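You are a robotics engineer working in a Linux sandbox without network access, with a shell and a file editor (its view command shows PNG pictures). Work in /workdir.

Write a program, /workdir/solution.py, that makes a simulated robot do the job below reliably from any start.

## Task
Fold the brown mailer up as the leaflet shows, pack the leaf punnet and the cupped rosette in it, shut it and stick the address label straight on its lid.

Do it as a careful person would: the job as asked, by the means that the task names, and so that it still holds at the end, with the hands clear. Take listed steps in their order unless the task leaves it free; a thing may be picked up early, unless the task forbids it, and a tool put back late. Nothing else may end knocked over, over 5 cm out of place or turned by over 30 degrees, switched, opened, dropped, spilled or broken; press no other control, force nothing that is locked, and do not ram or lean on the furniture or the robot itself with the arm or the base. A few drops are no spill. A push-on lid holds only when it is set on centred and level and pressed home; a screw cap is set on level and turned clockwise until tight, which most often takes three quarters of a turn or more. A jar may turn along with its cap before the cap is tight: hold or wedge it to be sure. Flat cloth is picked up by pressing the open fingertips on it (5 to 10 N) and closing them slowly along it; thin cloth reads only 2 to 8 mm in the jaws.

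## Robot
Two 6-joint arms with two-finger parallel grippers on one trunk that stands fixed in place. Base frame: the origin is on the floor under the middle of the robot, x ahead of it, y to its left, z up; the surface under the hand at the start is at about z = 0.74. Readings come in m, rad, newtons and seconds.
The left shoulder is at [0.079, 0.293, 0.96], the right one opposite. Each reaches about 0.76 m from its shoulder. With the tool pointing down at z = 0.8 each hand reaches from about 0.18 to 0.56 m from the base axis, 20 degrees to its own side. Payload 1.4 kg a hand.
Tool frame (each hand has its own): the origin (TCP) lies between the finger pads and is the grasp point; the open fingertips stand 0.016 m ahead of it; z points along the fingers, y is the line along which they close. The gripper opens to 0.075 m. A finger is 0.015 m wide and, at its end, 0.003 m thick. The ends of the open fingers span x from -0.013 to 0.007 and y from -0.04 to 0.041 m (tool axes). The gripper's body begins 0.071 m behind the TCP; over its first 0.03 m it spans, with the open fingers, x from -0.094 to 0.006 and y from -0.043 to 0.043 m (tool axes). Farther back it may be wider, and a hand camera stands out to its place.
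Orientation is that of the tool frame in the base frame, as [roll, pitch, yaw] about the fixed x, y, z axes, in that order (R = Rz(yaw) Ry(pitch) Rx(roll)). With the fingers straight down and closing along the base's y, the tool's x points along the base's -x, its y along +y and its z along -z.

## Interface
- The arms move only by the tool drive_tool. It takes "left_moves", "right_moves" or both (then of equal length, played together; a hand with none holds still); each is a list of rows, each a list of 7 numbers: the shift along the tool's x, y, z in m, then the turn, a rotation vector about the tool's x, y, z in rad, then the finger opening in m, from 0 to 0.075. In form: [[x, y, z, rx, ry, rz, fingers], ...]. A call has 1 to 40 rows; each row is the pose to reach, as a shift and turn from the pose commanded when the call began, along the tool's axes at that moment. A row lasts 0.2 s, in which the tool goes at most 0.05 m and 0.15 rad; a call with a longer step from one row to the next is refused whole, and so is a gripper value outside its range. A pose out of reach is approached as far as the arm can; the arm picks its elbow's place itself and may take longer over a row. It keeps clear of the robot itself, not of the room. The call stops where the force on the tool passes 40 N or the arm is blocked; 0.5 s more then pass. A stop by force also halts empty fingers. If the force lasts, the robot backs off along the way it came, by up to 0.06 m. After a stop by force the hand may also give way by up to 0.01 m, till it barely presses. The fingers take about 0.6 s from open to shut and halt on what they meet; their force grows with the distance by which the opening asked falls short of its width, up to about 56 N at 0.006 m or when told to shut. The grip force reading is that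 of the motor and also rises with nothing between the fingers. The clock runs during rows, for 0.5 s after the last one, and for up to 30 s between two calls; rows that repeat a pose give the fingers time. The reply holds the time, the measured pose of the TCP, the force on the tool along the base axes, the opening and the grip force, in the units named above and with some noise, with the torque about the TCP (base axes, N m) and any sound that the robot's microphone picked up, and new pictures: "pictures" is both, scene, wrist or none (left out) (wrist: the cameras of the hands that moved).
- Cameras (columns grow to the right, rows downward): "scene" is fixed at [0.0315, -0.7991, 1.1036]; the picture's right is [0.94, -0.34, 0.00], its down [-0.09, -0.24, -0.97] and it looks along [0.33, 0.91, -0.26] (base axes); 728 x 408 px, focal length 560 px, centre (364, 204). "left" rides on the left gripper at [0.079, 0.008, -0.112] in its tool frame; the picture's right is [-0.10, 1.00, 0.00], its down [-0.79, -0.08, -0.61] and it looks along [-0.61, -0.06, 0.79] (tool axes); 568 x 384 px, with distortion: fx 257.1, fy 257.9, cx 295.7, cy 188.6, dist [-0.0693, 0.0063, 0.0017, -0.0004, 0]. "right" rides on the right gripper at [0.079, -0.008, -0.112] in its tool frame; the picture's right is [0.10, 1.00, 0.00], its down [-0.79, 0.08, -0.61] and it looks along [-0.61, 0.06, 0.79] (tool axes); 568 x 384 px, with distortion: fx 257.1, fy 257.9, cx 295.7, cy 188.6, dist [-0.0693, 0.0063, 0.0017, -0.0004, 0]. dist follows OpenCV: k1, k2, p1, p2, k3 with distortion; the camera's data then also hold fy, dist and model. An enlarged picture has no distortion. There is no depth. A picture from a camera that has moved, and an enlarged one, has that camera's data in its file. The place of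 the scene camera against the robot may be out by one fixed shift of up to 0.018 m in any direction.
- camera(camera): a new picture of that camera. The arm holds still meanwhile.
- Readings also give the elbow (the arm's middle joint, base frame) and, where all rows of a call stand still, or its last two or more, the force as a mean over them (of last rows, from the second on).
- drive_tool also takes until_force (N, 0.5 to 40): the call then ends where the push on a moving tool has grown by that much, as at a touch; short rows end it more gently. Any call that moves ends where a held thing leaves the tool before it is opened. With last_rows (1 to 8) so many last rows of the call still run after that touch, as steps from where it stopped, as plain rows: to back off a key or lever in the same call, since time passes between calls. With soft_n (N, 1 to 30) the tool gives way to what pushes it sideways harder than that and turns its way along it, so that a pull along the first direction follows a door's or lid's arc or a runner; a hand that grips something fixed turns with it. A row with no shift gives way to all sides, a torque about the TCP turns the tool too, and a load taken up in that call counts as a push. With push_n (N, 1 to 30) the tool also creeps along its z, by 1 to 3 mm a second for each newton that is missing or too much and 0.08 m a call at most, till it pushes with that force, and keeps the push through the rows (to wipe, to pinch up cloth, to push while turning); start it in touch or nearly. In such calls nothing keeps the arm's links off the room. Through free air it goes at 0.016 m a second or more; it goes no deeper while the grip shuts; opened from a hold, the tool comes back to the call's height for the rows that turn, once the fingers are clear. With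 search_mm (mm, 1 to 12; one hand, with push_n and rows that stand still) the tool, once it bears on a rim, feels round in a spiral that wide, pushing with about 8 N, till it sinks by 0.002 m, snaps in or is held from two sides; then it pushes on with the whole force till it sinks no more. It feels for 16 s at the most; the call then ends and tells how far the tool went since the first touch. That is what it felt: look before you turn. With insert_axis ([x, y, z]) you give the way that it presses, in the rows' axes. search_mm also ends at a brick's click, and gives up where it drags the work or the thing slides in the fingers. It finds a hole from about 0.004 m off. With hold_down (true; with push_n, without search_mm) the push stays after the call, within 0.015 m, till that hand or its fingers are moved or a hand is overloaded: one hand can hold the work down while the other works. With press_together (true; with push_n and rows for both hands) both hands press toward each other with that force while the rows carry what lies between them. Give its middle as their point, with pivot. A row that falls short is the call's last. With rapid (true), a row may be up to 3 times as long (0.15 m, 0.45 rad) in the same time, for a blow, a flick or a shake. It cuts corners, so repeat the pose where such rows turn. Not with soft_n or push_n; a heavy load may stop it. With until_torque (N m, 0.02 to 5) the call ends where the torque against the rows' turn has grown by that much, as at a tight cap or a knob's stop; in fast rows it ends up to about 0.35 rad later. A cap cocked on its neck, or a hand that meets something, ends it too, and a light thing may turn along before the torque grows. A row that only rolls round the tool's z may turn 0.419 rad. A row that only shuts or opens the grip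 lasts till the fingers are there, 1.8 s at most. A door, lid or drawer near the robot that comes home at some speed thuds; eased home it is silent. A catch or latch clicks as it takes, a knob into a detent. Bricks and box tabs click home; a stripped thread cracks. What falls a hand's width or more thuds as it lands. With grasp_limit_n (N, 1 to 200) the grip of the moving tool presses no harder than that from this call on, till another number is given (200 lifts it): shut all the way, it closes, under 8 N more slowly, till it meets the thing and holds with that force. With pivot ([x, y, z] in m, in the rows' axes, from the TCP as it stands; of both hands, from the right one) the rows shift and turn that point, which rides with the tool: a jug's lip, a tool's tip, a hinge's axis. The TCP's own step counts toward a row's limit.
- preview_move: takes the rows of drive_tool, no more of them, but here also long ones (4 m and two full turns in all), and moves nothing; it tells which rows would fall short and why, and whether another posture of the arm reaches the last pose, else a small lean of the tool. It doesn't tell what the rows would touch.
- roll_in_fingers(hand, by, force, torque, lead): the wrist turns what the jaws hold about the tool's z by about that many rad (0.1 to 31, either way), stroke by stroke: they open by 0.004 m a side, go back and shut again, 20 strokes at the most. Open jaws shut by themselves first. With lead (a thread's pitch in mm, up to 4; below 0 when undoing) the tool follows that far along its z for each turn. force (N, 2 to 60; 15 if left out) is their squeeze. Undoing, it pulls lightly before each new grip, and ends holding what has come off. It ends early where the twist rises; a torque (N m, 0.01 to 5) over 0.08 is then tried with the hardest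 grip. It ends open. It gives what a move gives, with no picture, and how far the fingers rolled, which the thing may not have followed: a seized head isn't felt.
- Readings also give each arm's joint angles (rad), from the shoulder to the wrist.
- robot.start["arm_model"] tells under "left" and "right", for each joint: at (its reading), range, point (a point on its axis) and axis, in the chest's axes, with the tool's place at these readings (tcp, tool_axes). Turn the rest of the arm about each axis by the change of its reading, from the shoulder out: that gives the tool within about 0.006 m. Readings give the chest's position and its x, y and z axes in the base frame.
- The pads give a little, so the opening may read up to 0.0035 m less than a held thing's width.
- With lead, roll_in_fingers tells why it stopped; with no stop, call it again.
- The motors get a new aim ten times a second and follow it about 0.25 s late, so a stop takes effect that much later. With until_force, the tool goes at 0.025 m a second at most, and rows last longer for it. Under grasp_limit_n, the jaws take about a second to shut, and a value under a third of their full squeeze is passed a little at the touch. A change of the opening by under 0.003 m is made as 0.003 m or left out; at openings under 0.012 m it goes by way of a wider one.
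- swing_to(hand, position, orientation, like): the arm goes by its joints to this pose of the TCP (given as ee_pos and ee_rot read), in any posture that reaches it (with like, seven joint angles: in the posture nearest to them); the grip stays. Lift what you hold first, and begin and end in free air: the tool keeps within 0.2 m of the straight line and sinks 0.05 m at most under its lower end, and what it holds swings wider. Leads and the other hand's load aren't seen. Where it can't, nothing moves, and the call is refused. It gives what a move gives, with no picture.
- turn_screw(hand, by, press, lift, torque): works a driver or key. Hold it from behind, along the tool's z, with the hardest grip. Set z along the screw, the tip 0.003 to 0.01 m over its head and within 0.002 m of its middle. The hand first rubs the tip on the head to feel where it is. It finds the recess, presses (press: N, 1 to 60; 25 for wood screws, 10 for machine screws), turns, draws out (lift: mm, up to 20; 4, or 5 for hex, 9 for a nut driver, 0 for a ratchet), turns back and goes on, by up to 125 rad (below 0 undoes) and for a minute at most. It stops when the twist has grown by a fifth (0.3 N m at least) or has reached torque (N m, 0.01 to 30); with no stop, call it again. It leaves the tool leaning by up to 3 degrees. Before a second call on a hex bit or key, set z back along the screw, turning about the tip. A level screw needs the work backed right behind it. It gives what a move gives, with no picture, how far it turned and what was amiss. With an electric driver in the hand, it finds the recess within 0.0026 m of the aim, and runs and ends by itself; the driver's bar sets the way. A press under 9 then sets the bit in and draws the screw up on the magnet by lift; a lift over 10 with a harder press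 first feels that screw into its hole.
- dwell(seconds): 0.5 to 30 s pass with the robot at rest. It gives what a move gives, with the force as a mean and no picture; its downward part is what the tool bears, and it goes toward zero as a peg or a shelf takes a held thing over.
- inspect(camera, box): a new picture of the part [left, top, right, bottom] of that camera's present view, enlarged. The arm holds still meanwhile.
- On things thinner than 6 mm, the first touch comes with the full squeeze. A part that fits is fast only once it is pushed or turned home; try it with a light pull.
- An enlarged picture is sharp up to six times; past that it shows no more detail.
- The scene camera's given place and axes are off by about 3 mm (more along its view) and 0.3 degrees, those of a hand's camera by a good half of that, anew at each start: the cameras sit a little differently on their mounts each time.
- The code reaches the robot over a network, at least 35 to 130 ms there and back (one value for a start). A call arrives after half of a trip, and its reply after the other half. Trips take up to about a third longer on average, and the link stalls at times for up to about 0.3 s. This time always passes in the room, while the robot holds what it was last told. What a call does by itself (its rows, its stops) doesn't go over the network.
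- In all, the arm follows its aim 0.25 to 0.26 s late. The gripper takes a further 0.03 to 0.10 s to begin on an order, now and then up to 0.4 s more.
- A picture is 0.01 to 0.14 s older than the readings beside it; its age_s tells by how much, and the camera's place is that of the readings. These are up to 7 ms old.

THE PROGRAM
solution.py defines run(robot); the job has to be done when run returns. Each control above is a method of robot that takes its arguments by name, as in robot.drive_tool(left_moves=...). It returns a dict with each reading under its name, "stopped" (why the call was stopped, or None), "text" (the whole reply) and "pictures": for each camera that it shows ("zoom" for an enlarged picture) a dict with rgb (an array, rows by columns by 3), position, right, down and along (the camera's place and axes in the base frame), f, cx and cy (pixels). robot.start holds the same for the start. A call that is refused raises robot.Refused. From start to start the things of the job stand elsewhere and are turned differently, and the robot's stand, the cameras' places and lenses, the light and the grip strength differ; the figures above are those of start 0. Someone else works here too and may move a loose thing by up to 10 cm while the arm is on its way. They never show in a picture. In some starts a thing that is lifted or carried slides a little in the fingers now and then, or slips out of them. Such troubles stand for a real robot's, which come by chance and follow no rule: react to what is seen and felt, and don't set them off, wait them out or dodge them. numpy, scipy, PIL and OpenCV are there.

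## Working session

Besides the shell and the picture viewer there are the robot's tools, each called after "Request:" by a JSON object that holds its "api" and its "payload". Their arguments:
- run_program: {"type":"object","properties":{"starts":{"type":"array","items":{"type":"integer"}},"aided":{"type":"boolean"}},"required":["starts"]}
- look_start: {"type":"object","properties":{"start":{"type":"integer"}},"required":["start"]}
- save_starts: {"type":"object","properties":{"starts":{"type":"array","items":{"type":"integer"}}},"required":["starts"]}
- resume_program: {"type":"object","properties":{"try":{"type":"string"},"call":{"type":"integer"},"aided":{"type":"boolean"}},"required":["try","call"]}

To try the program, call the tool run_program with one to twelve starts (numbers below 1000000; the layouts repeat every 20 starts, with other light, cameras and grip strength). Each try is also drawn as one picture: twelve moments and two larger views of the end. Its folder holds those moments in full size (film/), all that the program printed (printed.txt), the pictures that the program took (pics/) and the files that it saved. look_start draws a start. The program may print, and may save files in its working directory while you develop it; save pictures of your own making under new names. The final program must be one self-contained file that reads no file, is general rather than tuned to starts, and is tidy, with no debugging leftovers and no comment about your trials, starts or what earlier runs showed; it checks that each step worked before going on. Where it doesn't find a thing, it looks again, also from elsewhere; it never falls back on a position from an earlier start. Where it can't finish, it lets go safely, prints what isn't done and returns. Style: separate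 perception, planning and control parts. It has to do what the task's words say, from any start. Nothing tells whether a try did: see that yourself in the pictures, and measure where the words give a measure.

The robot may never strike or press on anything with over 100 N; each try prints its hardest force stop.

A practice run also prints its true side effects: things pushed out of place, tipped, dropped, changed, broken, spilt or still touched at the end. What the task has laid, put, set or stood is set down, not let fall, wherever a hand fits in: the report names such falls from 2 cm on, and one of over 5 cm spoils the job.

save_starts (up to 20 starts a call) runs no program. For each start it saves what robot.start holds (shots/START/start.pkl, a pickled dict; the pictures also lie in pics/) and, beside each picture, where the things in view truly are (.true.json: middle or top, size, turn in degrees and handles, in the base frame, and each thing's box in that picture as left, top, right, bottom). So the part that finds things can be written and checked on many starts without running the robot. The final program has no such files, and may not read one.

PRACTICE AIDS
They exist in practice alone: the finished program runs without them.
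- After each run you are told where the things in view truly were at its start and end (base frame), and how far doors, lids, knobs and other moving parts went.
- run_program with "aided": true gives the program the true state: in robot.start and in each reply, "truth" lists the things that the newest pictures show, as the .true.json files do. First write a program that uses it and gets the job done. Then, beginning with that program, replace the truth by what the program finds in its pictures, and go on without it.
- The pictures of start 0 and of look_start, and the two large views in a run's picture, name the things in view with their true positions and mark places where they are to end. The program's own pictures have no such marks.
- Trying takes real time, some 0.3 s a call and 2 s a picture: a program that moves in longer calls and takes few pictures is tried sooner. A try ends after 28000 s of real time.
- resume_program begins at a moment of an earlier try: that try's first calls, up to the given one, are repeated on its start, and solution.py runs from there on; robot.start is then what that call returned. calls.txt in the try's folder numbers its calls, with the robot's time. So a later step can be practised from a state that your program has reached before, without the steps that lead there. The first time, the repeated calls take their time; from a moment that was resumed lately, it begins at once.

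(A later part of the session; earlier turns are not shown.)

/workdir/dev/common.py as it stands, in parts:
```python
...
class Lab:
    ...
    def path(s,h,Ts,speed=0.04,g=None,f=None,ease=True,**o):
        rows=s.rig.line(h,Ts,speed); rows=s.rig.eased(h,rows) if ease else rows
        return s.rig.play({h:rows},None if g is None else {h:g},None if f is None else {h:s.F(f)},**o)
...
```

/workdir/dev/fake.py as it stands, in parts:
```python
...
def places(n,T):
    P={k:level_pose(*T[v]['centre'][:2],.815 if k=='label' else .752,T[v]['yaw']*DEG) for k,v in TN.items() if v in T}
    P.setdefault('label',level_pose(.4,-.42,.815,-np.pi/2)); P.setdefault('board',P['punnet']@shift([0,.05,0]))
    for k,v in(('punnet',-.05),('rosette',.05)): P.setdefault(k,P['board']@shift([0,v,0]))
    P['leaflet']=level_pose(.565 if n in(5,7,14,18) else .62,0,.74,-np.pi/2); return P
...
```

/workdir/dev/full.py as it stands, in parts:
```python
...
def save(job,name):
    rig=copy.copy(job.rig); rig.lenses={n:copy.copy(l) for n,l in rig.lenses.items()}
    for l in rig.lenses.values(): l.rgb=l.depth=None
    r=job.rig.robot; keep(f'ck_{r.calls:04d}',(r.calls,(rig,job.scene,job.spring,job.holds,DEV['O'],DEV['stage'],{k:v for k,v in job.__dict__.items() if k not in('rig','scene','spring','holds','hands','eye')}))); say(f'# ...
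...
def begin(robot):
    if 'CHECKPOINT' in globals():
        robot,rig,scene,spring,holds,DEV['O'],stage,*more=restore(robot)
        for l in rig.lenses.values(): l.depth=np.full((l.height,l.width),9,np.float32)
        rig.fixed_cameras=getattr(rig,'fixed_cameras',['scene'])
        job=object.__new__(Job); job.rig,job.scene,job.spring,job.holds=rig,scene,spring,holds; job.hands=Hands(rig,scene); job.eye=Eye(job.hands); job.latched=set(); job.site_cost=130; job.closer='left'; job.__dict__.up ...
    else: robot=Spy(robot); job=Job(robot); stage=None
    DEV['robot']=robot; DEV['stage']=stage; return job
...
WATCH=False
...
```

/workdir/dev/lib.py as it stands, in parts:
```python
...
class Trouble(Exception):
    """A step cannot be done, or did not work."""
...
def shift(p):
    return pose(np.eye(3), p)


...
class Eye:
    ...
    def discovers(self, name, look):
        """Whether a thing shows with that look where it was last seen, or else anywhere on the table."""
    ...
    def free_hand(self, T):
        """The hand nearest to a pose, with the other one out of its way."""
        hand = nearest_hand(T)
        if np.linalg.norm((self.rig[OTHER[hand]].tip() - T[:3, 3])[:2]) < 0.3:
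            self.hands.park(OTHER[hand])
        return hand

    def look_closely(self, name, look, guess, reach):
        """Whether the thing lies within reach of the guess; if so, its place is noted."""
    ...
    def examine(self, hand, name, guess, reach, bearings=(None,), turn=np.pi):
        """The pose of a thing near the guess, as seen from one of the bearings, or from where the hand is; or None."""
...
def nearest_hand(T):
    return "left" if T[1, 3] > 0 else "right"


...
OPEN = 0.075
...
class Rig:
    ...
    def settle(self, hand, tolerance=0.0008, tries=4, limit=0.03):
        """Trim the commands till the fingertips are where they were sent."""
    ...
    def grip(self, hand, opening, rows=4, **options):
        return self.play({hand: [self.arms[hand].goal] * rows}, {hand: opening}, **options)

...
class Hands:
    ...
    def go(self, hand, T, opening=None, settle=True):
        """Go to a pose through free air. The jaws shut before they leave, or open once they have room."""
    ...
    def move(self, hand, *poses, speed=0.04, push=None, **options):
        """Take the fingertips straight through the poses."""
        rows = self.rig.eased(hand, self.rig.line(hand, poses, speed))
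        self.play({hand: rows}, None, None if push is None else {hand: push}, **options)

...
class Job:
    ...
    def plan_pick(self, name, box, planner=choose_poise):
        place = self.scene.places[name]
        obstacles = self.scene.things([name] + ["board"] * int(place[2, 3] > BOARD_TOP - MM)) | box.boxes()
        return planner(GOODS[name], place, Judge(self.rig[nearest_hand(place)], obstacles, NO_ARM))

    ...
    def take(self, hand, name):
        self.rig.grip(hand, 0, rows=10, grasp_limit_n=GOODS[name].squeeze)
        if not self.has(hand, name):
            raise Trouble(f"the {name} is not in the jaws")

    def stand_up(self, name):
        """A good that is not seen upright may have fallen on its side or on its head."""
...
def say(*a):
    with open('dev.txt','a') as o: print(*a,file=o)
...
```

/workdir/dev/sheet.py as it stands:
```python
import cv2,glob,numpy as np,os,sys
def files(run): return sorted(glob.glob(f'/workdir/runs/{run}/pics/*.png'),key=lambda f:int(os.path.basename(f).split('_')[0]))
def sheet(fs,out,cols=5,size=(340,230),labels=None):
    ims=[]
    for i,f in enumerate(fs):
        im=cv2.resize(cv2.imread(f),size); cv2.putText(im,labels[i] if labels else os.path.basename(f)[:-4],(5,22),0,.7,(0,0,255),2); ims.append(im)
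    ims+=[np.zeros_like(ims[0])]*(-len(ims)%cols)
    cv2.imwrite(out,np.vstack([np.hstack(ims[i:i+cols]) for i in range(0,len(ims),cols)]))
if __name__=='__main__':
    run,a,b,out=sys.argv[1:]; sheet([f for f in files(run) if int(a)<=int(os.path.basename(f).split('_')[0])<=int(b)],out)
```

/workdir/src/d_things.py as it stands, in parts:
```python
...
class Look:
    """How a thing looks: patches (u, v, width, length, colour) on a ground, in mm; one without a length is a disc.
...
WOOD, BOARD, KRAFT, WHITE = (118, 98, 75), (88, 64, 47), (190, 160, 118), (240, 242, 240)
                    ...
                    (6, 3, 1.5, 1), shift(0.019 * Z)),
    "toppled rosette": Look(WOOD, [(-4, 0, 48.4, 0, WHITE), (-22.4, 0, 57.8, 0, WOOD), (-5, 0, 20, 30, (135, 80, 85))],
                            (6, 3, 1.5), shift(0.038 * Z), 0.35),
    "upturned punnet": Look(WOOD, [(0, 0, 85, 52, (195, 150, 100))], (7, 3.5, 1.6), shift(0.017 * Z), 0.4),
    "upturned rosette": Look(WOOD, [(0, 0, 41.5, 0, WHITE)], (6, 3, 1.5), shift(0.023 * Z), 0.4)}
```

```bash
cd /workdir && cat dev/build.py dev/full.py; ls runs | grep -E '^12[67]'; ls runs/127_*; cat runs/127_*/printed.txt | tail -40; ls dev/*.py | tr '\n' ' '
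```

```text
import sys,glob,base64
src=''.join(open(f).read() for f in sorted(glob.glob('/workdir/src/*.py')))+open('/workdir/dev/spy.py').read()
open('/workdir/dev/lib.py','w').write(src)
for a in sys.argv[1:]:
    src+=('\nCHECKPOINT=globals().get("CHECKPOINT",[])+[%r]\n'%base64.b64encode(open(a,'rb').read()) if a.endswith('.pkz') else open(a).read())
if sys.argv[1:]: open('/workdir/solution.py','w').write(src); compile(src,'s','exec')

import traceback,time as _time
USE_TRUTH=True; STOP_AFTER=None; DEV={'O':np.eye(4)}
TN={'label':'address label','board':'small brown potting board','punnet':'leaf punnet','rosette':'cupped rosette'}
def lean_pic(p):
    p=copy.copy(p); p.depth=p.depth.astype(np.float16); return p
def truly(robot,M):
    O=DEV['O']; t=true_mailer(robot.seen,M.placed(inv(O)@M.pose)); return t.placed(O@t.pose)
def differ(M,t,names):
    d=untwist(inv(t.pose)@M.pose); k={v:SHORT[n] for n,v in LONG.items()}
    a={k[n]:(M.angles[n]-t.angles[n])/DEG for n in names}
    bad=np.linalg.norm(d[:2])>.004 or abs(d[5])>2*DEG or any(abs(x)>(7 if n[1:] not in('t','i') else 14) for n,x in a.items())
    return bad,'%.1f %.1f %.1f %.1f° '%(*d[:3]*1000,d[5]/DEG)+' '.join(f'{n}{x:+.0f}' for n,x in a.items() if abs(x)>2.5)
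_best=best_fit
def best_fit(*a): DEV['tracker']=t=_best(*a); DEV['targs']=a; return t
def complete(rig,hand,M,names,most=2):
    r=rig.robot; tried=set()
    for n in names:
        for cam in (hand,'scene'):
            if most and n not in [LONG.get(k) for k in r.seen] and 'truth' in r.start:
                c=rig.camera(cam); at=c.project(apply(M.poses()[n],np.r_[CENTRE[n],0]*MM))
                if 0<at[0]<c.width and 0<at[1]<c.height:
                    at=np.clip(at,[50,34],[c.width-50,c.height-34]); r.inspect(camera=cam,box=[int(x) for x in (*(at-[50,34]),*(at+[50,34]))]); most-=1
def shown(M,r):
    seen={SHORT[n] for n in r.seen if n in SHORT}; return re.sub(r'(\w+)=',lambda m:m[1]+('=' if m[1] in seen else '?'),show(M))
_track=Eye.track
def track(s,hand,spreads,*a,**k):
    r=s.rig.robot; r.seen={}; err=None; DEV['tracker']=None
    try: _track(s,hand,spreads,*a,**k)
    except Trouble as e: err=e
    tr=DEV['tracker']
    if tr is None: raise err
    complete(s.rig,hand,tr.mailer,tr.loose)
    t=truly(r,tr.mailer) if r.seen else None
    bad,txt=differ(tr.mailer,t,[LONG[n] for n in r.seen if n in LONG]) if t else (False,'')
    say(f"  #{r.calls} track {hand[0]}{len(tr.maps)} s={tr.support():.2f}",shown(t,r) if t else show(tr.mailer),'|',txt,'BAD'*int(bad),err or '',goods(r,t) if t else '')
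    pics,*rest=DEV['targs']; keep(f'tr_{r.calls:04d}',([lean_pic(p) for p in pics],*rest,t,list(r.seen)))
    if t and USE_TRUTH and (bad or err): s.scene.mailer=t
    elif err: raise err
Eye.track=track
_search=Look.search
def search(s,pictures,frame,reach,turn):
    T,rating=_search(s,pictures,frame,reach,turn); r=DEV['robot']; n=next(k for k,v in LOOKS.items() if v is s); t=r.truth.get(TN.get(n.replace('loose ','')))
    e=' err %.1f %.1f %.1f°'%(*(T[:2,3]-apply(DEV['O'],t['centre'])[:2])*1000,wrap(yaw_of(T)-t['yaw']*DEG)/DEG) if t else ''
    say(f'  #{r.calls} look {n} {reach[0]:.2f} r={rating:.2f} (%.0f %.0f %.0f)'%(*T[:2,3]*1000,yaw_of(T)/DEG)+e)
    keep(f'lk_{r.calls:04d}',(n,[lean_pic(p) for p in pictures],frame,reach,turn,t,DEV['O'])); return T,rating
Look.search=search
_psc=Eye.place_scene_camera
def psc(s):
    r=s.rig.robot; _psc(s); M=s.scene.mailer
    if r.seen:
        DEV['O']=np.eye(4); DEV['O']=M.site()@inv(truly(r,M).site()); say(f'  #{r.calls} blank',show(M),'offset',(M.pose[:2,3]-apply(inv(DEV['O']),M.pose[:3,3])[:2])*1000,'%.1f°'%(yaw_of(DEV['O'])/DEG),len(s.sightings),len(s.blanks))
Eye.place_scene_camera=psc
_follow=Hands.follow
def follow(s,stroke,*a,**k):
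    if k.get('parts',slice(None)).start is None: say(f'  #{s.rig.robot.calls} {stroke.hand} stroke on {stroke.rows[-1][1].panel} cost %.1f'%stroke.cost,why(s,stroke) if stroke.cost>12 else '')
    _follow(s,stroke,*a,**k)
def why(s,S):
    J=s.judge(S.hand); worst={}
    for T,k in S.rows[::2]:
        for n,c in J.parts(T[None],k.span(),k.slabs(),k.strain()).items(): worst[n]=max(worst.get(n,0),c[0])
    return {n:round(float(c)) for n,c in worst.items() if c>2}
Hands.follow=follow
_site=Job.site_for
def site_for(s,*a):
    T,c=_site(s,*a); say('  site (%.0f %.0f %.0f) %.1f'%(*T[:2,3]*1000,yaw_of(T)/DEG,c)); return T,c
Job.site_for=site_for
def save(job,name):
    rig=copy.copy(job.rig); rig.lenses={n:copy.copy(l) for n,l in rig.lenses.items()}
    for l in rig.lenses.values(): l.rgb=l.depth=None
    r=job.rig.robot; keep(f'ck_{r.calls:04d}',(r.calls,(rig,job.scene,job.spring,job.holds,DEV['O'],DEV['stage'],{k:v for k,v in job.__dict__.items() if k not in('rig','scene','spring','holds','hands','eye')}))); say(f'#{r.calls} {name} t={job.rig.reply["time"]:.0f}')
def stepped(name):
    f=getattr(Job,name)
    def g(s,*a):
        save(s,name+' '+' '.join(x for x in a if isinstance(x,str)))
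        try: return f(s,*a)
        except Trouble as e: say('  TROUBLE',e); raise
    setattr(Job,name,g)
for _n in 'scoop lift_back sweep set_back set_ear curl roll put_in straighten_lid set_wing bend_flap tuck_flap stick_label fold_sides pack knock'.split(): stepped(_n)
_note=Spring.note
def note(s,name,top,rest): say('  spring %s top %.0f rest %.1f share %.3f'%(name,top,rest,rest/(top-9))); _note(s,name,top,rest)
Spring.note=note
def begin(robot):
    if 'CHECKPOINT' in globals():
        robot,rig,scene,spring,holds,DEV['O'],stage,*more=restore(robot)
        for l in rig.lenses.values(): l.depth=np.full((l.height,l.width),9,np.float32)
        rig.fixed_cameras=getattr(rig,'fixed_cameras',['scene'])
        job=object.__new__(Job); job.rig,job.scene,job.spring,job.holds=rig,scene,spring,holds; job.hands=Hands(rig,scene); job.eye=Eye(job.hands); job.latched=set(); job.site_cost=130; job.closer='left'; job.__dict__.update(*more)
    else: robot=Spy(robot); job=Job(robot); stage=None
    DEV['robot']=robot; DEV['stage']=stage; return job
def go_on(job):
    stages=job.stages(); names=list(stages); t0=_time.time()
    try:
        for n in names[names.index(DEV['stage']) if DEV['stage'] else 0:]:
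            DEV['stage']=n; stages[n]()
            if n==STOP_AFTER: break
        print('done',DEV['stage'])
    except Exception as e:
        print('FAILED in',DEV['stage'],repr(e)); say(traceback.format_exc()[-900:] if not isinstance(e,Trouble) else '')
        save(job,'giveup'); job.clear()
    save(job,'end real %.0f'%(_time.time()-t0))
def run(robot): go_on(begin(robot))
WATCH=False
def spot(rig,M):
    r=rig.robot
    if DEV['stage'] in('folding the wings','shutting the lid') and TN['punnet'] not in r.seen and 'truth' in r.start:
        c=rig.camera('scene'); at=np.clip(c.project(apply(M.pose,[.028,0,.01])),[62,36],[c.width-62,c.height-36]); r.inspect(camera='scene',box=[int(x) for x in (*(at-[61,35]),*(at+[61,35]))])
def goods(r,t):
    P={n[0]:apply(inv(t.pose)@DEV['O'],r.seen[TN[n]]['centre'])*1000 for n in GOODS if TN[n] in r.seen}
    return ' '.join('%s(%.0f,%.0f,%.0f)'%(n,*p) for n,p in P.items() if abs(p[0])<90)
def follow2(s,stroke,approach=True,parts=slice(None),**o):
    if not WATCH: return follow(s,stroke,approach,parts=parts,**o)
    r=s.rig.robot; P=stroke.parts(); idx=list(range(len(P)))[parts]
    for j in idx:
        (follow if j==0 else _follow)(s,stroke,approach and j==idx[0],parts=slice(j or None,j+1),**o); k=P[j][-1][1]; a=s.rig[stroke.hand]
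        r.seen={}; complete(s.rig,stroke.hand,k.mailer,[k.panel if k.panel!='base' else 'front']); r.camera(camera=stroke.hand) if WATCH>2 else 0; r.camera(camera='scene') if WATCH>1 or not r.seen else 0; spot(s.rig,k.mailer); t=truly(r,k.mailer)
        f3=lambda v:'%.0f,%.0f,%.0f'%tuple(v*1000); say('     #%d'%r.calls,f3(apply(inv(t.poses()[k.panel])@a.tool(),k.tool)),'/',f3(k.point),'lag',f3(a.lag()@t.pose[:3,:3]),'w%.0f'%(a.width*1000),shown(t,r),goods(r,t))
Hands.follow=follow2

_flat=Job.flatten
def flat(s,side):
    a=s.mailer.pose[:3,3]; c=s.rig.robot.calls
    try: _flat(s,side)
    finally: say('  flat w%.1f moved %.1f calls %d'%(s.rig[side].width*1000,(s.mailer.pose[:3,3]-a)@s.mailer.pose[:3,0]*1000,s.rig.robot.calls-c))
Job.flatten=flat
_bring=Job.bring
def bring(s,hand,site,*a):
    say('  #%d bring %s (%.0f %.0f %.0f)'%(s.rig.robot.calls,hand,*site[:2,3]*1000,yaw_of(site)/DEG)); _bring(s,hand,site,*a)
Job.bring=bring
126_start72
126_start73
126_start74
126_start75
126_start76
126_start77
126_start78
126_start79
126_start80
126_start81
126_start82
126_start83
127_start78
calls.txt
ck_0530.pkz
dev.txt
film
film.png
lk_0496.pkz
lk_0498.pkz
lk_0500.pkz
lk_0502.pkz
lk_0504.pkz
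lk_0530.pkz
log.txt
pics
printed.txt
solution.py
dev/build.py dev/c1.py dev/c2.py dev/c3.py dev/c4.py dev/c5.py dev/c6.py dev/c7.py dev/c8.py dev/c9.py dev/cal1.py dev/cal2.py dev/common.py dev/common2.py dev/ctl0.py dev/e1.py dev/e10.py dev/e11.py dev/e12.py dev/e13.py dev/e14.py dev/e15.py dev/e16.py dev/e17.py dev/e18.py dev/e19.py dev/e2.py dev/e20.py dev/e21.py dev/e22.py dev/e23.py dev/e24.py dev/e25.py dev/e26.py dev/e27.py dev/e28.py dev/e29.py dev/e3.py dev/e30.py dev/e31.py dev/e32.py dev/e33.py dev/e34.py dev/e35.py dev/e36.py dev/e37.py dev/e38.py dev/e39.py dev/e4.py dev/e40.py dev/e41.py dev/e42.py dev/e43.py dev/e44.py dev/e45.py dev/e46.py dev/e47.py dev/e48.py dev/e49.py dev/e5.py dev/e50.py dev/e51.py dev/e52.py dev/e53.py dev/e6.py dev/e7.py dev/e8.py dev/e9.py dev/ed.py dev/ed1.py dev/fake.py dev/flat.py dev/full.py dev/g1.py dev/gp.py dev/kin.py dev/lay.py dev/lg.py dev/lib.py dev/lib_old.py dev/logq.py dev/mont.py dev/off.py dev/ov.py dev/p1.py dev/piv.py dev/pr.py dev/pv.py dev/q1.py dev/q10.py dev/q11.py dev/q12.py dev/q13.py dev/q14.py dev/q15.py dev/q16.py dev/q17.py dev/q18.py dev/q2.py dev/q20.py dev/q21.py dev/q22.py dev/q3.py dev/q30.py dev/q31.py dev/q32.py dev/q33.py dev/q34.py dev/q35.py dev/q36.py dev/q37.py dev/q38.py dev/q39.py dev/q4.py dev/q40.py dev/q41.py dev/q42.py dev/q43.py dev/q44.py dev/q45.py dev/q46.py dev/q47.py dev/q48.py dev/q49.py dev/q5.py dev/q50.py dev/q51.py dev/q52.py dev/q53.py dev/q54.py dev/q55.py dev/q56.py dev/q6.py dev/q60.py dev/q61.py dev/q62.py dev/q7.py dev/q8.py dev/q9.py dev/r0.py dev/r1.py dev/r2.py dev/rect.py dev/sheet.py dev/spy.py dev/t.py dev/t1.py dev/t10.py dev/t2.py dev/t9.py dev/v1.py dev/vw.py 
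```

```bash
cd /workdir/dev && python3 - <<'P'
from sheet import *
import glob
def f(run,n): return glob.glob(f'/workdir/runs/{run}/pics/{n}_*.png')[0]
fs=[f('129_start99',n) for n in (625,768,583,668,706)]+[files('129_start99')[-1]]
sheet(fs,'/tmp/t99.png',cols=3,size=(568,384))
P
cat ../runs/127_start78/log.txt | tail -20 | cut -c1-200; sed -n 175,215p ../src/d_view.py; grep -n "def plan_pick" -A14 ../src/m_job.py; ls -la --time-style=full-iso ../runs/127_start78 | head
```

```text
left_ee_rot: [3.066, -0.31, 2.806]
left_contact_force: [3.7, -1.4, -1.9]
left_moment: [0.02, 0.05, -0.01]
left_grip_width: 0.075
left_grip_force: 0.1
left_joint angles: [0.148, 0.864, 0.0, 1.302, 1.269, 1.702, -0.18]
left_elbow: [0.278, 0.267, 1.1311]
right_ee_pos: [0.3453, -0.3881, 1.0358]
right_ee_rot: [-3.126, 0.307, -2.658]
right_contact_force: [0.1, 0.1, 0.1]
right_moment: [-0.07, -0.07, 0.03]
right_grip_width: 0.027
right_grip_force: 0.1
right_joint angles: [-0.312, 0.031, 0.0, 1.557, 1.325, 1.365, -0.77]
right_elbow: [0.0871, -0.3089, 1.224]
left joints allow a turn about the tool's z of: [1.92, -2.269]
chest position: [-0.0, -0.0, 0.9601]
chest axes: [[1.0, 0.0, 0.0], [0.0, 1.0, 0.0], [0.0, 0.0, 1.0]]
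#530 inspect {'camera': 'left', 'box': 4}
2.03 times; it has an f, cx and cy of its own
        """The pose of a thing near the guess, as seen from one of the bearings, or from where the hand is; or None."""
        look = LOOKS[name]
        corners = apply(guess, (min(look.radius, 0.075) + reach) * np.c_[(*grid((-1, 1), (-1, 1)), np.zeros(4))])
        for bearing in bearings:
            if bearing is not None:
                self.aim(hand, corners, 0.22, bearing)
            T, rating = look.search([self.zoom(hand, corners)], guess, (reach, reach), turn)
            if rating > look.least:
                return T
        return None

    def track(self, hand, spreads, reach, others, bearings=TRACKING_BEARINGS):
        """Measure where the mailer is and how it is folded, from as many bearings as it takes (None: from where the hand is).

        `spreads` tells by how many degrees some creases may be out, and `others` are states that it may be in instead.
        """
        expected, s = self.scene.mailer.placed(self.scene.mailer.site()), SIDE[hand]
        points = borders(expected)[0]
        watched = points[borders_of(["base", "front", "back", *spreads])]
        pictures = []
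        for bearing in bearings:
            with contextlib.suppress(Trouble):
                if bearing is not None:
                    self.aim(hand, watched, 0.28, expected.site()[:3, :3] @ np.multiply(bearing, (s, 1, 1)))
            pictures += [self.zoom(camera, points) for camera in ([hand] if pictures else [hand, *self.rig.fixed_cameras])]
            tracker = best_fit(pictures, [expected, *others], spreads, self.scene.things(), reach)
            if tracker.sure():
                break
        if tracker.support() < 0.3:
            raise Trouble("the mailer is not where it was expected")
        self.scene.mailer = tracker.mailer


def nearest_hand(T):
    return "left" if T[1, 3] > 0 else "right"
358:    def plan_pick(self, name, box, planner=choose_poise):
359-        place = self.scene.places[name]
360-        obstacles = self.scene.things([name] + ["board"] * int(place[2, 3] > BOARD_TOP - MM)) | box.boxes()
361-        return planner(GOODS[name], place, Judge(self.rig[nearest_hand(place)], obstacles, NO_ARM))
362-
363-    def plan_finish(self, held, closer, box, **options):
364-        """The strokes that pack, shut and label the box; `held` is how the label will lie in the hand."""
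365-        plan, places = partial(self.hands.plan, other_arm=NO_ARM, **options), self.scene.places
366-        winged = box.folded(**{side + " wing": 92 for side in HANDS})
367-        tilted, shut = winged.folded(lid=LID_TILT), winged.folded(lid=90, tuck=90)
368-        packing = {name: plan(nearest_hand(places[name]), set_in(box, good)) for name, good in GOODS.items() if name in places}
369-        for name, stroke in packing.items():
370-            stroke.cost += self.plan_pick(name, box)[2]
371-        return [*packing.values(), *(stroke for side in HANDS for stroke in self.plan_wing(side, side == closer, box, **options)),
372-                plan(closer, lower_lid(tilted, closer) + bend_tuck(tilted, closer)),
total 4356
drwxr-xr-x   4 agent agent    4096 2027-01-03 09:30:13.722300798 +0000 .
drwxr-xr-x 211 agent agent   12288 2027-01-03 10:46:55.266494883 +0000 ..
-rw-r--r--   1 agent agent   11850 1970-01-01 00:00:00.000000000 +0000 calls.txt
-rw-r--r--   1 agent agent   28583 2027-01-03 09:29:44.246299555 +0000 ck_0530.pkz
-rw-r--r--   1 agent agent     362 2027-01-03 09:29:44.246299555 +0000 dev.txt
drwxr-xr-x   2 agent agent    4096 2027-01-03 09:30:13.710300797 +0000 film
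-rw-r--r--   1 agent agent 1555460 1970-01-01 00:00:00.000000000 +0000 film.png
-rw-r--r--   1 agent agent  397026 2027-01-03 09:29:01.178297738 +0000 lk_0496.pkz
-rw-r--r--   1 agent agent  456002 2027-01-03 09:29:03.342297829 +0000 lk_0498.pkz
```

View /tmp/t99.png

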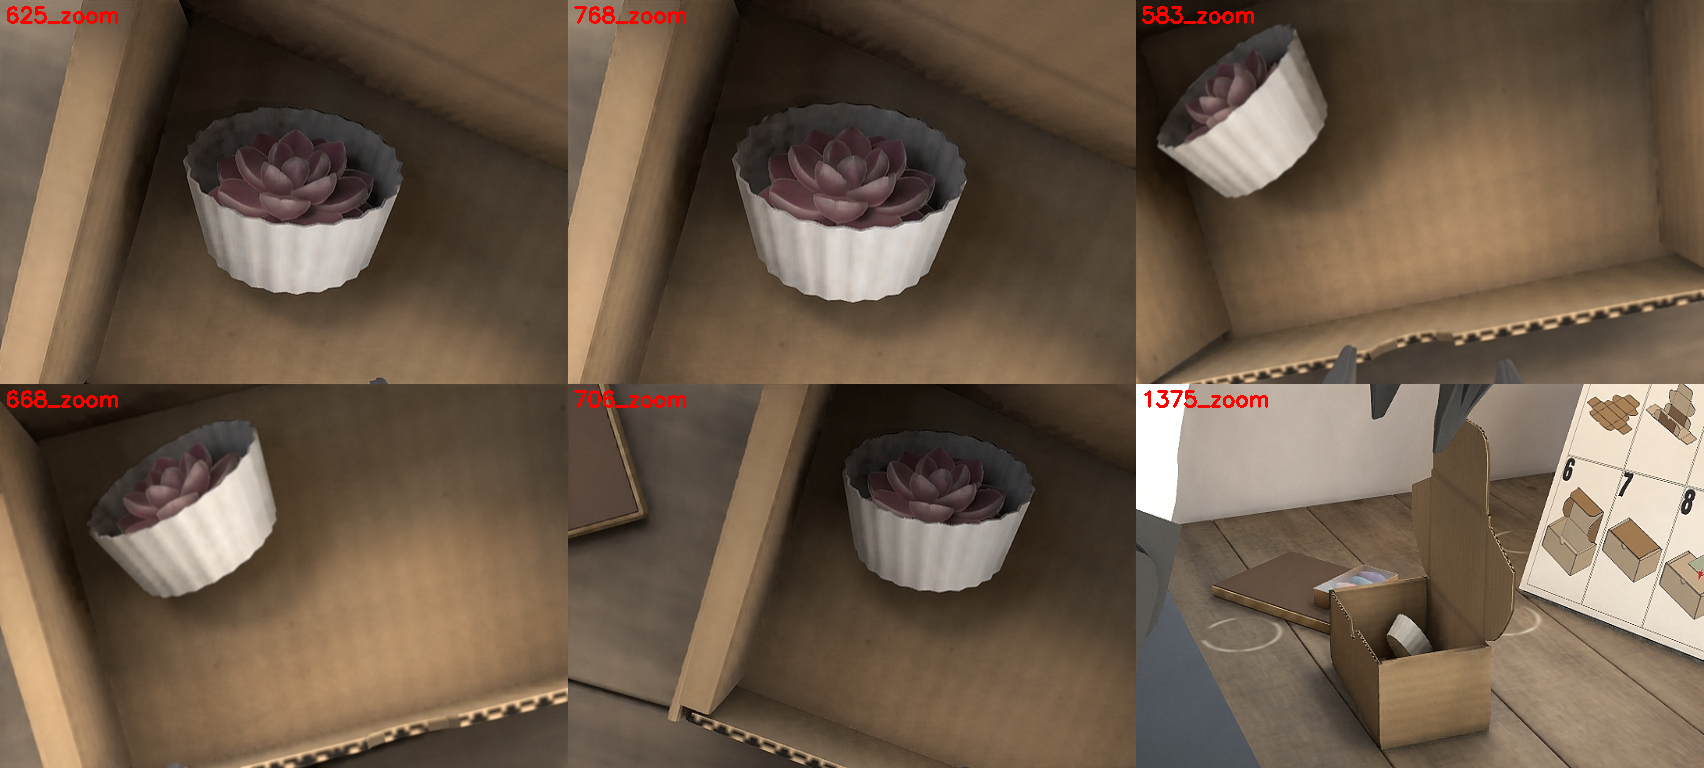

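```bash
cd /workdir/dev && python3 - <<'P'
from ed import sub
import inspect
print(inspect.getsource(sub))
s=open('/workdir/src/d_things.py').read()
a=s.index('    "toppled rosette"'); b=s.index('    "upturned punnet"')
s=s[:a]+'''    "toppled rosette": Look(WOOD, [(30, 0, 38, 0, WHITE), (16, 0, 28, 41, WHITE), (2, 0, 48, 0, (100, 98, 95)),
                                   (8, 0, 35, 0, (140, 85, 88))],
                            (8, 4, 2.5), shift([-0.0063, 0, 0.033]) @ np.diag([0.535, 1, 1, 1]), 0.33),
'''+s[b:]
open('/workdir/src/d_things.py','w').write(s)
P
cat > r3.py <<'P'
USE_TRUTH=False; WATCH=0
def quarter(job,look,k=0):
    name='rosette'
    if not job.eye.discovers(name,look): raise Trouble('test: not found '+look)
    hand=job.eye.free_hand(job.scene.places[name])
    hands, ways = job.hands, job.plan_pick(name, job.mailer, quarter_turns)
    hands.go(hand, shift(0.05 * Z) @ ways[0, 0], OPEN)
    start,*raised,end=ways[0]
    hands.move(hand, start, speed=0.08); job.rig.settle(hand); job.take(hand, name)
    hands.move(hand, *raised, speed=0.06, carrying=True); job.rig.settle(hand)
    hands.move(hand, end, speed=0.02, carrying=True); job.rig.grip(hand, OPEN)
    hands.move(hand, shift(0.06 * Z) @ end)
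def run(robot):
    job=begin(robot); t0=_time.time()
    try:
        for look in ('upturned rosette','rosette'):
            quarter(job,look); save(job,'toppled')
            P=job.scene.places['rosette']
            for l in ('rosette','upturned rosette'): job.eye.examine(nearest_hand(P),l,P,.03,[Z])
            for _ in range(2):
                job.stand_up('rosette')
                ok=job.eye.look_closely('rosette','rosette',job.scene.places['rosette'],.03)
                say('UPRIGHT',ok,job.scene.places['rosette'][:3,3],'real %.0f'%(_time.time()-t0))
                if ok: break
            if not ok: break
    except Trouble as e: say('TROUBLE',e)
    save(job,'end')
P
python3 build.py full.py r3.py ../runs/126_start78/ck_0494.pkz; cat ../runs/127_start78/dev.txt; grep -n "class Key" -A32 ../src/e_stroke.py
```

```text
def sub(f,a,b,n=1):
    f=f if '/' in f else '/workdir/src/'+f
    s=open(f).read(); assert a in s,(f,a); open(f,'w').write(s.replace(a,b,n))

  #496 look upturned rosette 0.03 r=0.02 (351 416 -114)
  #498 look upturned rosette 0.27 r=0.23 (410 429 -131)
  #500 look upturned rosette 0.01 r=0.34 (417 426 -12)
  #502 look upturned rosette 0.27 r=0.49 (374 298 -65)
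  #504 look upturned rosette 0.01 r=0.56 (371 297 70)
  #530 look rosette 0.03 r=0.46 (367 300 -105)
FOUND [0.37 0.3  0.74]
#530 end t=1833
16:class Key:
17-    """A moment of a stroke: a point of the tool lies at a point of a panel and pushes.
18-
19-    Lengths are in mm and forces in N, along the axes of the flat blank; `ways` are the tool's allowed orientations
20-    in the level frame of the mailer, `later_push` is a downward push that is to follow at this pose, and `shy` is
21-    extra room to leave in front of the open lid.
22-    """
23-
24-    def __init__(self, mailer, panel, point, push=(0, 0, 0), opening=0, ways=ANY_WAY, tool=(0, 0, 0), rows=1,
25-                 stop=False, rigid=False, wait=0, settle=False, insist=False, later_push=0, shy=0):
26-        self.mailer, self.panel, self.rows, self.rigid, self.shy = mailer, panel, rows, rigid, shy * MM
27-        self.stop, self.wait, self.settle, self.insist = stop or settle or insist or wait > 0, wait, settle, insist
28-        self.point, self.push = np.array(point) * MM, np.array(push, float)
29-        self.opening, self.tool = opening * MM, TIP + np.array(tool) * MM
30-        self.ways = rot_z(yaw_of(mailer.pose)) @ np.reshape(ways, (-1, 3, 3))
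31-        self.reached, self.later_cost, self.later_push = False, 0, later_push
32-
33-    def place(self):
34-        return apply(self.mailer.poses()[self.panel], self.point)
35-
36-    def force(self):
37-        return self.mailer.poses()[self.panel][:3, :3] @ self.push
38-
39-    def span(self):
40-        """The opening with which the hand is rated: what is held between the jaws is not in their way."""
41-        return max(self.opening, 0.022 * self.rigid)
42-
43-    def poses(self):
44-        return tip_pose(self.ways, self.place(), self.tool)
45-
46-    def strain(self):
47-        return self.force() - self.later_push * Z
48-
```

Request:
{"api": "resume_program", "payload": {"try": "126_start78", "call": 494, "aided": false}}

```text
start 78: the program ran to its end; ended at 1991 s after 116 calls; force stops 0; side effects: none; picture: runs/130_start78/film.png
truly, at the start (base frame, m): brown mailer middle [0.255, 0.098, 0.741], turned -87.0 degrees; leaf punnet middle [0.408, 0.406, 0.76], turned 63.0 degrees; brown mailer inside top [0.259, 0.098, 0.743], turned -87.0 degrees; cupped rosette middle [0.319, 0.451, 0.763], turned 63.0 degrees; address label middle [0.303, -0.256, 0.815], turned -101.0 degrees; brown mailer right outer wall middle [0.26, -0.017, 0.741], turned to -0.0 degrees (shut 90.0, open 0.0); brown mailer right wall top middle [0.262, -0.052, 0.741], turned to -0.0 degrees (shut 90.0, open 0.0); brown mailer right back ear middle [0.338, 0.0, 0.741], turned to 0.0 degrees (shut 90.0, open 0.0); brown mailer right front ear middle [0.181, -0.007, 0.741], turned to -0.0 degrees (shut 90.0, open 0.0); brown mailer right inner wall middle [0.263, -0.086, 0.741], turned to -0.0 degrees (shut 90.0, open 0.0); brown mailer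 back wall middle [0.336, 0.101, 0.741], turned to -0.0 degrees (shut 90.0, open 0.0); small brown potting board middle [0.363, 0.428, 0.746], turned 63.0 degrees; brown mailer front wall middle [0.175, 0.094, 0.741], turned to 0.0 degrees (shut 90.0, open 0.0); brown mailer right lid wing middle [0.418, 0.01, 0.741], turned to 0.0 degrees (shut 90.0, open 0.0); brown mailer left inner wall middle [0.247, 0.281, 0.741], turned to -0.0 degrees (shut 90.0, open 0.0); brown mailer lid middle [0.414, 0.105, 0.741], turned to -0.0 degrees (shut 90.0, open 0.0)
truly, at the end (base frame, m): brown mailer middle [0.381, 0.003, 0.741], turned -95.0 degrees; leaf punnet middle [0.408, 0.406, 0.76], turned 63.0 degrees; brown mailer inside top [0.385, 0.003, 0.743], turned -95.0 degrees; cupped rosette middle [0.376, 0.296, 0.762], turned -145.0 degrees; address label middle [0.303, -0.256, 0.815], turned -101.0 degrees; label feeder middle [0.349, -0.265, 0.777], turned -101.0 degrees; small brown potting board middle [0.363, 0.428, 0.746], turned 63.0 degrees; brown mailer right lid wing middle [0.423, -0.096, 0.851], turned to 0.1 degrees (shut 90.0, open 0.0); brown mailer right wall top middle [0.373, -0.077, 0.804], turned to 94.7 degrees (shut 90.0, open 0.0); brown mailer right outer wall middle [0.373, -0.08, 0.773], turned to 89.6 degrees (shut 90.0, open 0.0); brown mailer right inner wall middle [0.374, -0.073, 0.773], turned to 84.6 degrees (shut 90.0, open 0.0); brown mailer left lid wing middle [0.441, 0.092, 0.851], turned to -1.0 degrees (shut 90.0, open 0.0); brown mailer lid middle [0.432, -0.002, 0.852], turned to -1.5 degrees (shut 90.0, open 0.0); brown mailer front wall middle [0.332, 0.008, 0.773], turned to 89.8 degrees (shut 90.0, open 0.0); brown mailer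 tuck flap middle [0.434, -0.002, 0.927], turned to 0.2 degrees (shut 90.0, open 0.0); brown mailer left wall top middle [0.388, 0.083, 0.804], turned to 94.1 degrees (shut 90.0, open 0.0)
truly, parts that move: brown mailer right outer wall turns from 90 (shut) to 0 (open) degrees: -0 at the start, -0.1 to 90.5 on the way, 89.6 at the end; brown mailer right wall top turns from 90 (shut) to 0 (open) degrees: -0 at the start, -0.3 to 99.3 on the way, 94.7 at the end; brown mailer right back ear turns from 90 (shut) to 0 (open) degrees: 0 at the start, -30.5 to 156.3 on the way, 89.4 at the end; brown mailer right front ear turns from 90 (shut) to 0 (open) degrees: -0 at the start, -6.7 to 161.2 on the way, 89.4 at the end; brown mailer right inner wall turns from 90 (shut) to 0 (open) degrees: -0 at the start, -0 to 110.7 on the way, 84.6 at the end; brown mailer back wall turns from 90 (shut) to 0 (open) degrees: -0 at the start, -0 to 148.9 on the way, 89.5 at the end; brown mailer front wall turns from 90 (shut) to 0 (open) degrees: 0 at the start, 0 to 99.6 on the way, 89.8 at the end; brown mailer right lid wing turns from 90 (shut) to 0 (open) degrees: 0 at the start, 0 to 0.1 on the way, 0.1 at the end
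```

```bash
cd /workdir/dev; cat ../runs/130_start78/dev.txt; python3 - <<'P'
from sheet import *
fs=files('130_start78'); fs=[f for f in fs if int(os.path.basename(f).split('_')[0])>=560]
print(len(fs)); sheet(fs[-30:],'/tmp/t130.png',cols=6,size=(320,216))
P
```

```text
  #496 look upturned rosette 0.03 r=0.02 (353 417 -125)
  #498 look upturned rosette 0.27 r=0.25 (410 430 133)
  #500 look upturned rosette 0.01 r=0.35 (419 425 157)
  #502 look upturned rosette 0.27 r=0.48 (374 299 -21)
  #504 look upturned rosette 0.01 r=0.59 (371 298 -68)
#513 toppled t=1800
  #515 look rosette 0.03 r=0.06 (368 301 100)
  #517 look upturned rosette 0.03 r=0.20 (374 300 -148)
  #519 look toppled rosette 0.03 r=0.12 (367 306 -49)
  #521 look toppled rosette 0.27 r=0.19 (218 235 -115)
  #523 look toppled rosette 0.01 r=-0.00 (208 216 10)
  #525 look toppled rosette 0.27 r=0.19 (420 416 -97)
  #527 look toppled rosette 0.01 r=0.12 (422 424 68)
  #529 look toppled rosette 0.27 r=0.22 (410 37 110)
  #531 look toppled rosette 0.01 r=-0.00 (402 28 144)
  #533 look toppled rosette 0.27 r=0.16 (286 207 -156)
  #535 look toppled rosette 0.01 r=0.01 (288 230 -167)
  #537 look toppled rosette 0.27 r=0.29 (372 309 -42)
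  #539 look toppled rosette 0.01 r=0.12 (372 298 -36)
  #542 look toppled rosette 0.27 r=0.15 (221 -19 60)
  #544 look toppled rosette 0.01 r=0.02 (235 -33 -39)
  #546 look toppled rosette 0.27 r=0.18 (309 -429 -116)
  #548 look toppled rosette 0.01 r=0.03 (319 -401 -147)
  #550 look toppled rosette 0.27 r=0.18 (229 -354 -104)
  #552 look toppled rosette 0.01 r=-0.01 (233 -335 82)
  #554 look toppled rosette 0.27 r=0.18 (583 -362 -174)
  #556 look toppled rosette 0.01 r=0.00 (568 -355 146)
  #558 look toppled rosette 0.27 r=0.21 (267 -242 -143)
  #560 look toppled rosette 0.01 r=0.07 (283 -240 127)
  #562 look toppled rosette 0.27 r=0.15 (613 -142 -166)
  #564 look toppled rosette 0.01 r=0.06 (612 -153 -176)
  #566 look upturned rosette 0.03 r=0.19 (375 292 -3)
  #568 look upturned rosette 0.27 r=0.22 (373 300 89)
  #570 look upturned rosette 0.01 r=0.20 (375 291 -93)
  #572 look upturned rosette 0.27 r=0.20 (379 290 -85)
  #574 look upturned rosette 0.01 r=0.21 (375 291 1)
  #576 look upturned rosette 0.27 r=0.22 (371 300 79)
  #578 look upturned rosette 0.01 r=0.19 (375 292 -95)
  #580 look upturned rosette 0.27 r=0.21 (374 296 -47)
  #582 look upturned rosette 0.01 r=0.20 (376 291 -93)
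  #584 look upturned rosette 0.27 r=0.32 (410 430 -11)
  #586 look upturned rosette 0.01 r=0.25 (417 426 -109)
  #588 look upturned rosette 0.27 r=0.24 (269 -280 166)
  #590 look upturned rosette 0.01 r=0.27 (273 -269 81)
  #592 look upturned rosette 0.27 r=0.24 (263 -227 79)
  #594 look upturned rosette 0.01 r=0.26 (283 -243 96)
  #596 look upturned rosette 0.27 r=0.24 (279 -243 79)
  #598 look upturned rosette 0.01 r=0.23 (279 -238 166)
  #600 look upturned rosette 0.27 r=0.21 (631 -59 -63)
  #602 look upturned rosette 0.01 r=0.17 (605 -57 22)
  #604 look upturned rosette 0.27 r=0.35 (262 -236 151)
  #606 look upturned rosette 0.01 r=0.23 (284 -239 -4)
  #608 look upturned rosette 0.27 r=0.24 (268 -280 172)
  #610 look upturned rosette 0.01 r=0.27 (273 -269 93)
TROUBLE the rosette was not found
#610 end t=1991
50
```

View /tmp/t130.png

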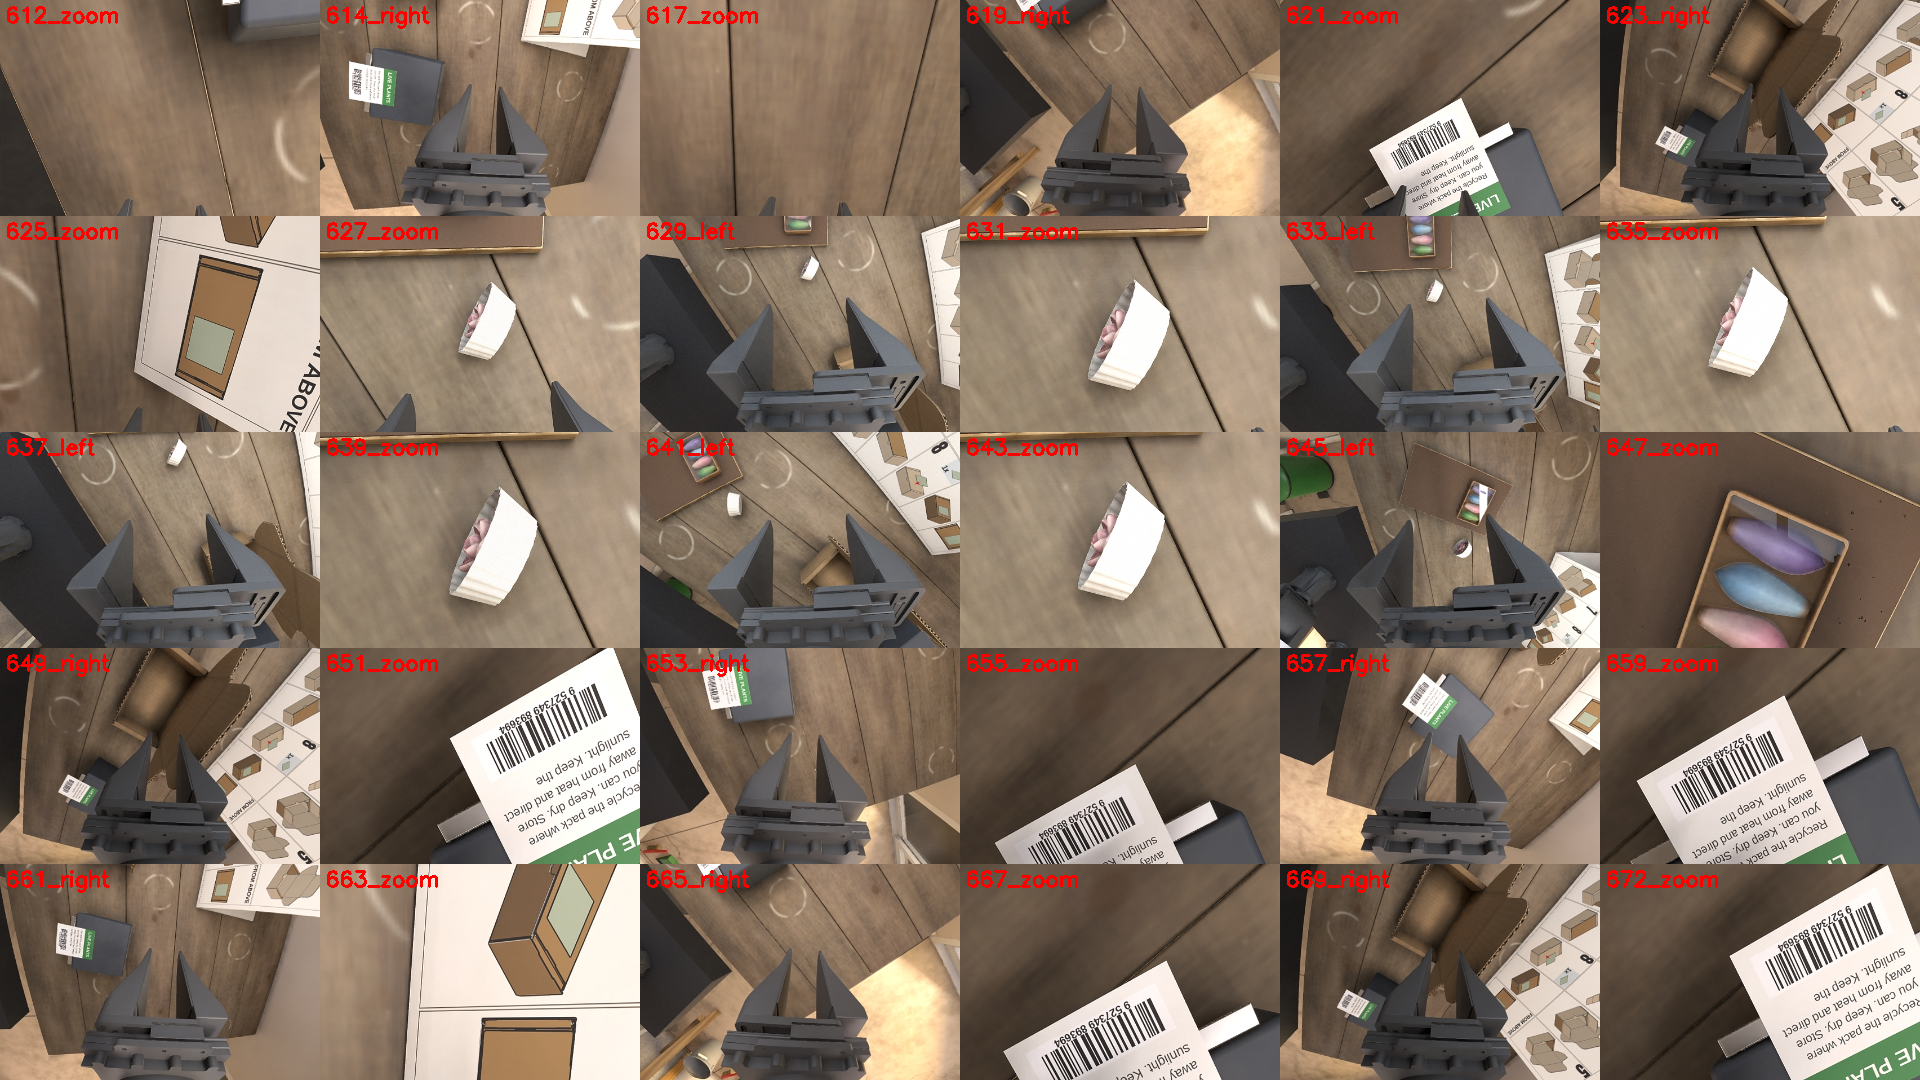

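```bash
cd /workdir && cp solution_128.py solution.py && for r in runs/128_start* runs/129_start*; do cmp -s solution.py $r/solution.py && echo -n "same " || echo -n "DIFF:$r "; done; echo
python3 -c "
g={}; exec(compile(open('solution.py').read(),'s','exec'),g); print('run' in g)"
grep -nE "^(import|from) " solution.py; grep -nEi "open\(|pickle|imwrite|imread|np\.(save|load)|truth|debug|TODO|start [0-9]|CHECKPOINT" solution.py; tail -25 solution.py; for n in $(seq 84 103); do echo "== $n: $(sort -u runs/12[89]_start$n/printed.txt | tr '\n' '|' | cut -c1-330)"; done
```

```text
same same same same same same same same same same same same same same same same same same same same 
True
1:import contextlib
2:import copy
3:import itertools
4:import re
5:from functools import partial
7:import cv2
8:import numpy as np
9:from scipy.optimize import least_squares
10:from scipy.spatial.distance import cdist
11:from scipy.spatial.transform import Rotation
    def lay(self, hand, held):
        """Roll the label on, pin it with the other hand, slide the finger out from under it and dab it down."""
        hands, other, mailer = self.hands, OTHER[hand], self.mailer
        hands.follow(self.plan_lay(hand, held))
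        pin = dab(mailer, 0, 22, 6)
        hands.do(other, [Key(mailer, "base", (15, 25, 100)), *pin[:4]])
        T = self.rig[hand].goal
        opened = [T @ shift(np.sign(T[2, 1]) * width / 2 * Y) for width in (0.004, 0.008, 0.012, 0.012, 0.012)]
        hands.play({hand: opened}, {hand: [0.004, 0.008, 0.012]})
        ways = np.array([(0, -35, 4), (30 * SIDE[hand], -40, 20), (120 * SIDE[hand], -40, 60)]) * MM
        hands.move(hand, *shift(ways @ mailer.pose[:3, :3].T) @ opened[-1], speed=0.025)
        hands.park(hand)
        hands.do(other, pin[4:] + [key for v in (8, -6, -18, -30, 31) for key in dab(mailer, 0, v, 6)], onward=True)


def run(robot):
    job = Job(robot)
    stages = job.stages()
    try:
        for name, stage in list(stages.items()):
            stage()
            del stages[name]
    except (Trouble, robot.Refused) as trouble:
        print(f"Giving up: {trouble}. Not done: {', '.join(stages)}.")
        job.clear()
== 84: the left back ear fold: the front wall is not between the fingers; looking again|
== 85: the right back ear fold: the front wall is not between the fingers; looking again|
== 86: 
== 87: the label: the label is not in the jaws; looking again|the right wall: a move was stopped: stopped in row 3 (left hand): the force on the tool passed its limit at 40 N (the readings are from after the stop); the commanded pose is now the measured one; looking again|
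== 88: 
== 89: packing the rosette: the rosette is no longer there; looking again|
== 90: the right wing fold: the mailer is not where it was expected; looking again|
== 91: 
== 92: 
== 93: 
== 94: packing the rosette: the rosette is no longer there; looking again|
== 95: 
== 96: 
== 97: 
== 98: 
== 99: Giving up: packing the rosette did not work. Not done: packing, folding the wings, shutting the lid, sticking the label on.|packing the rosette: the rosette has slipped; looking again|packing the rosette: the rosette was not found; looking again|
== 100: 
== 101: 
== 102: packing the punnet: a move was stopped: stopped in row 7 (left hand): the held thing left the tool; the commanded pose is now the measured one; looking again|packing the rosette: the rosette is no longer there; looking again|
== 103: packing the rosette: a move was stopped: stopped in row 6 (left hand): the held thing left the tool; the commanded pose is now the measured one; looking again|
```

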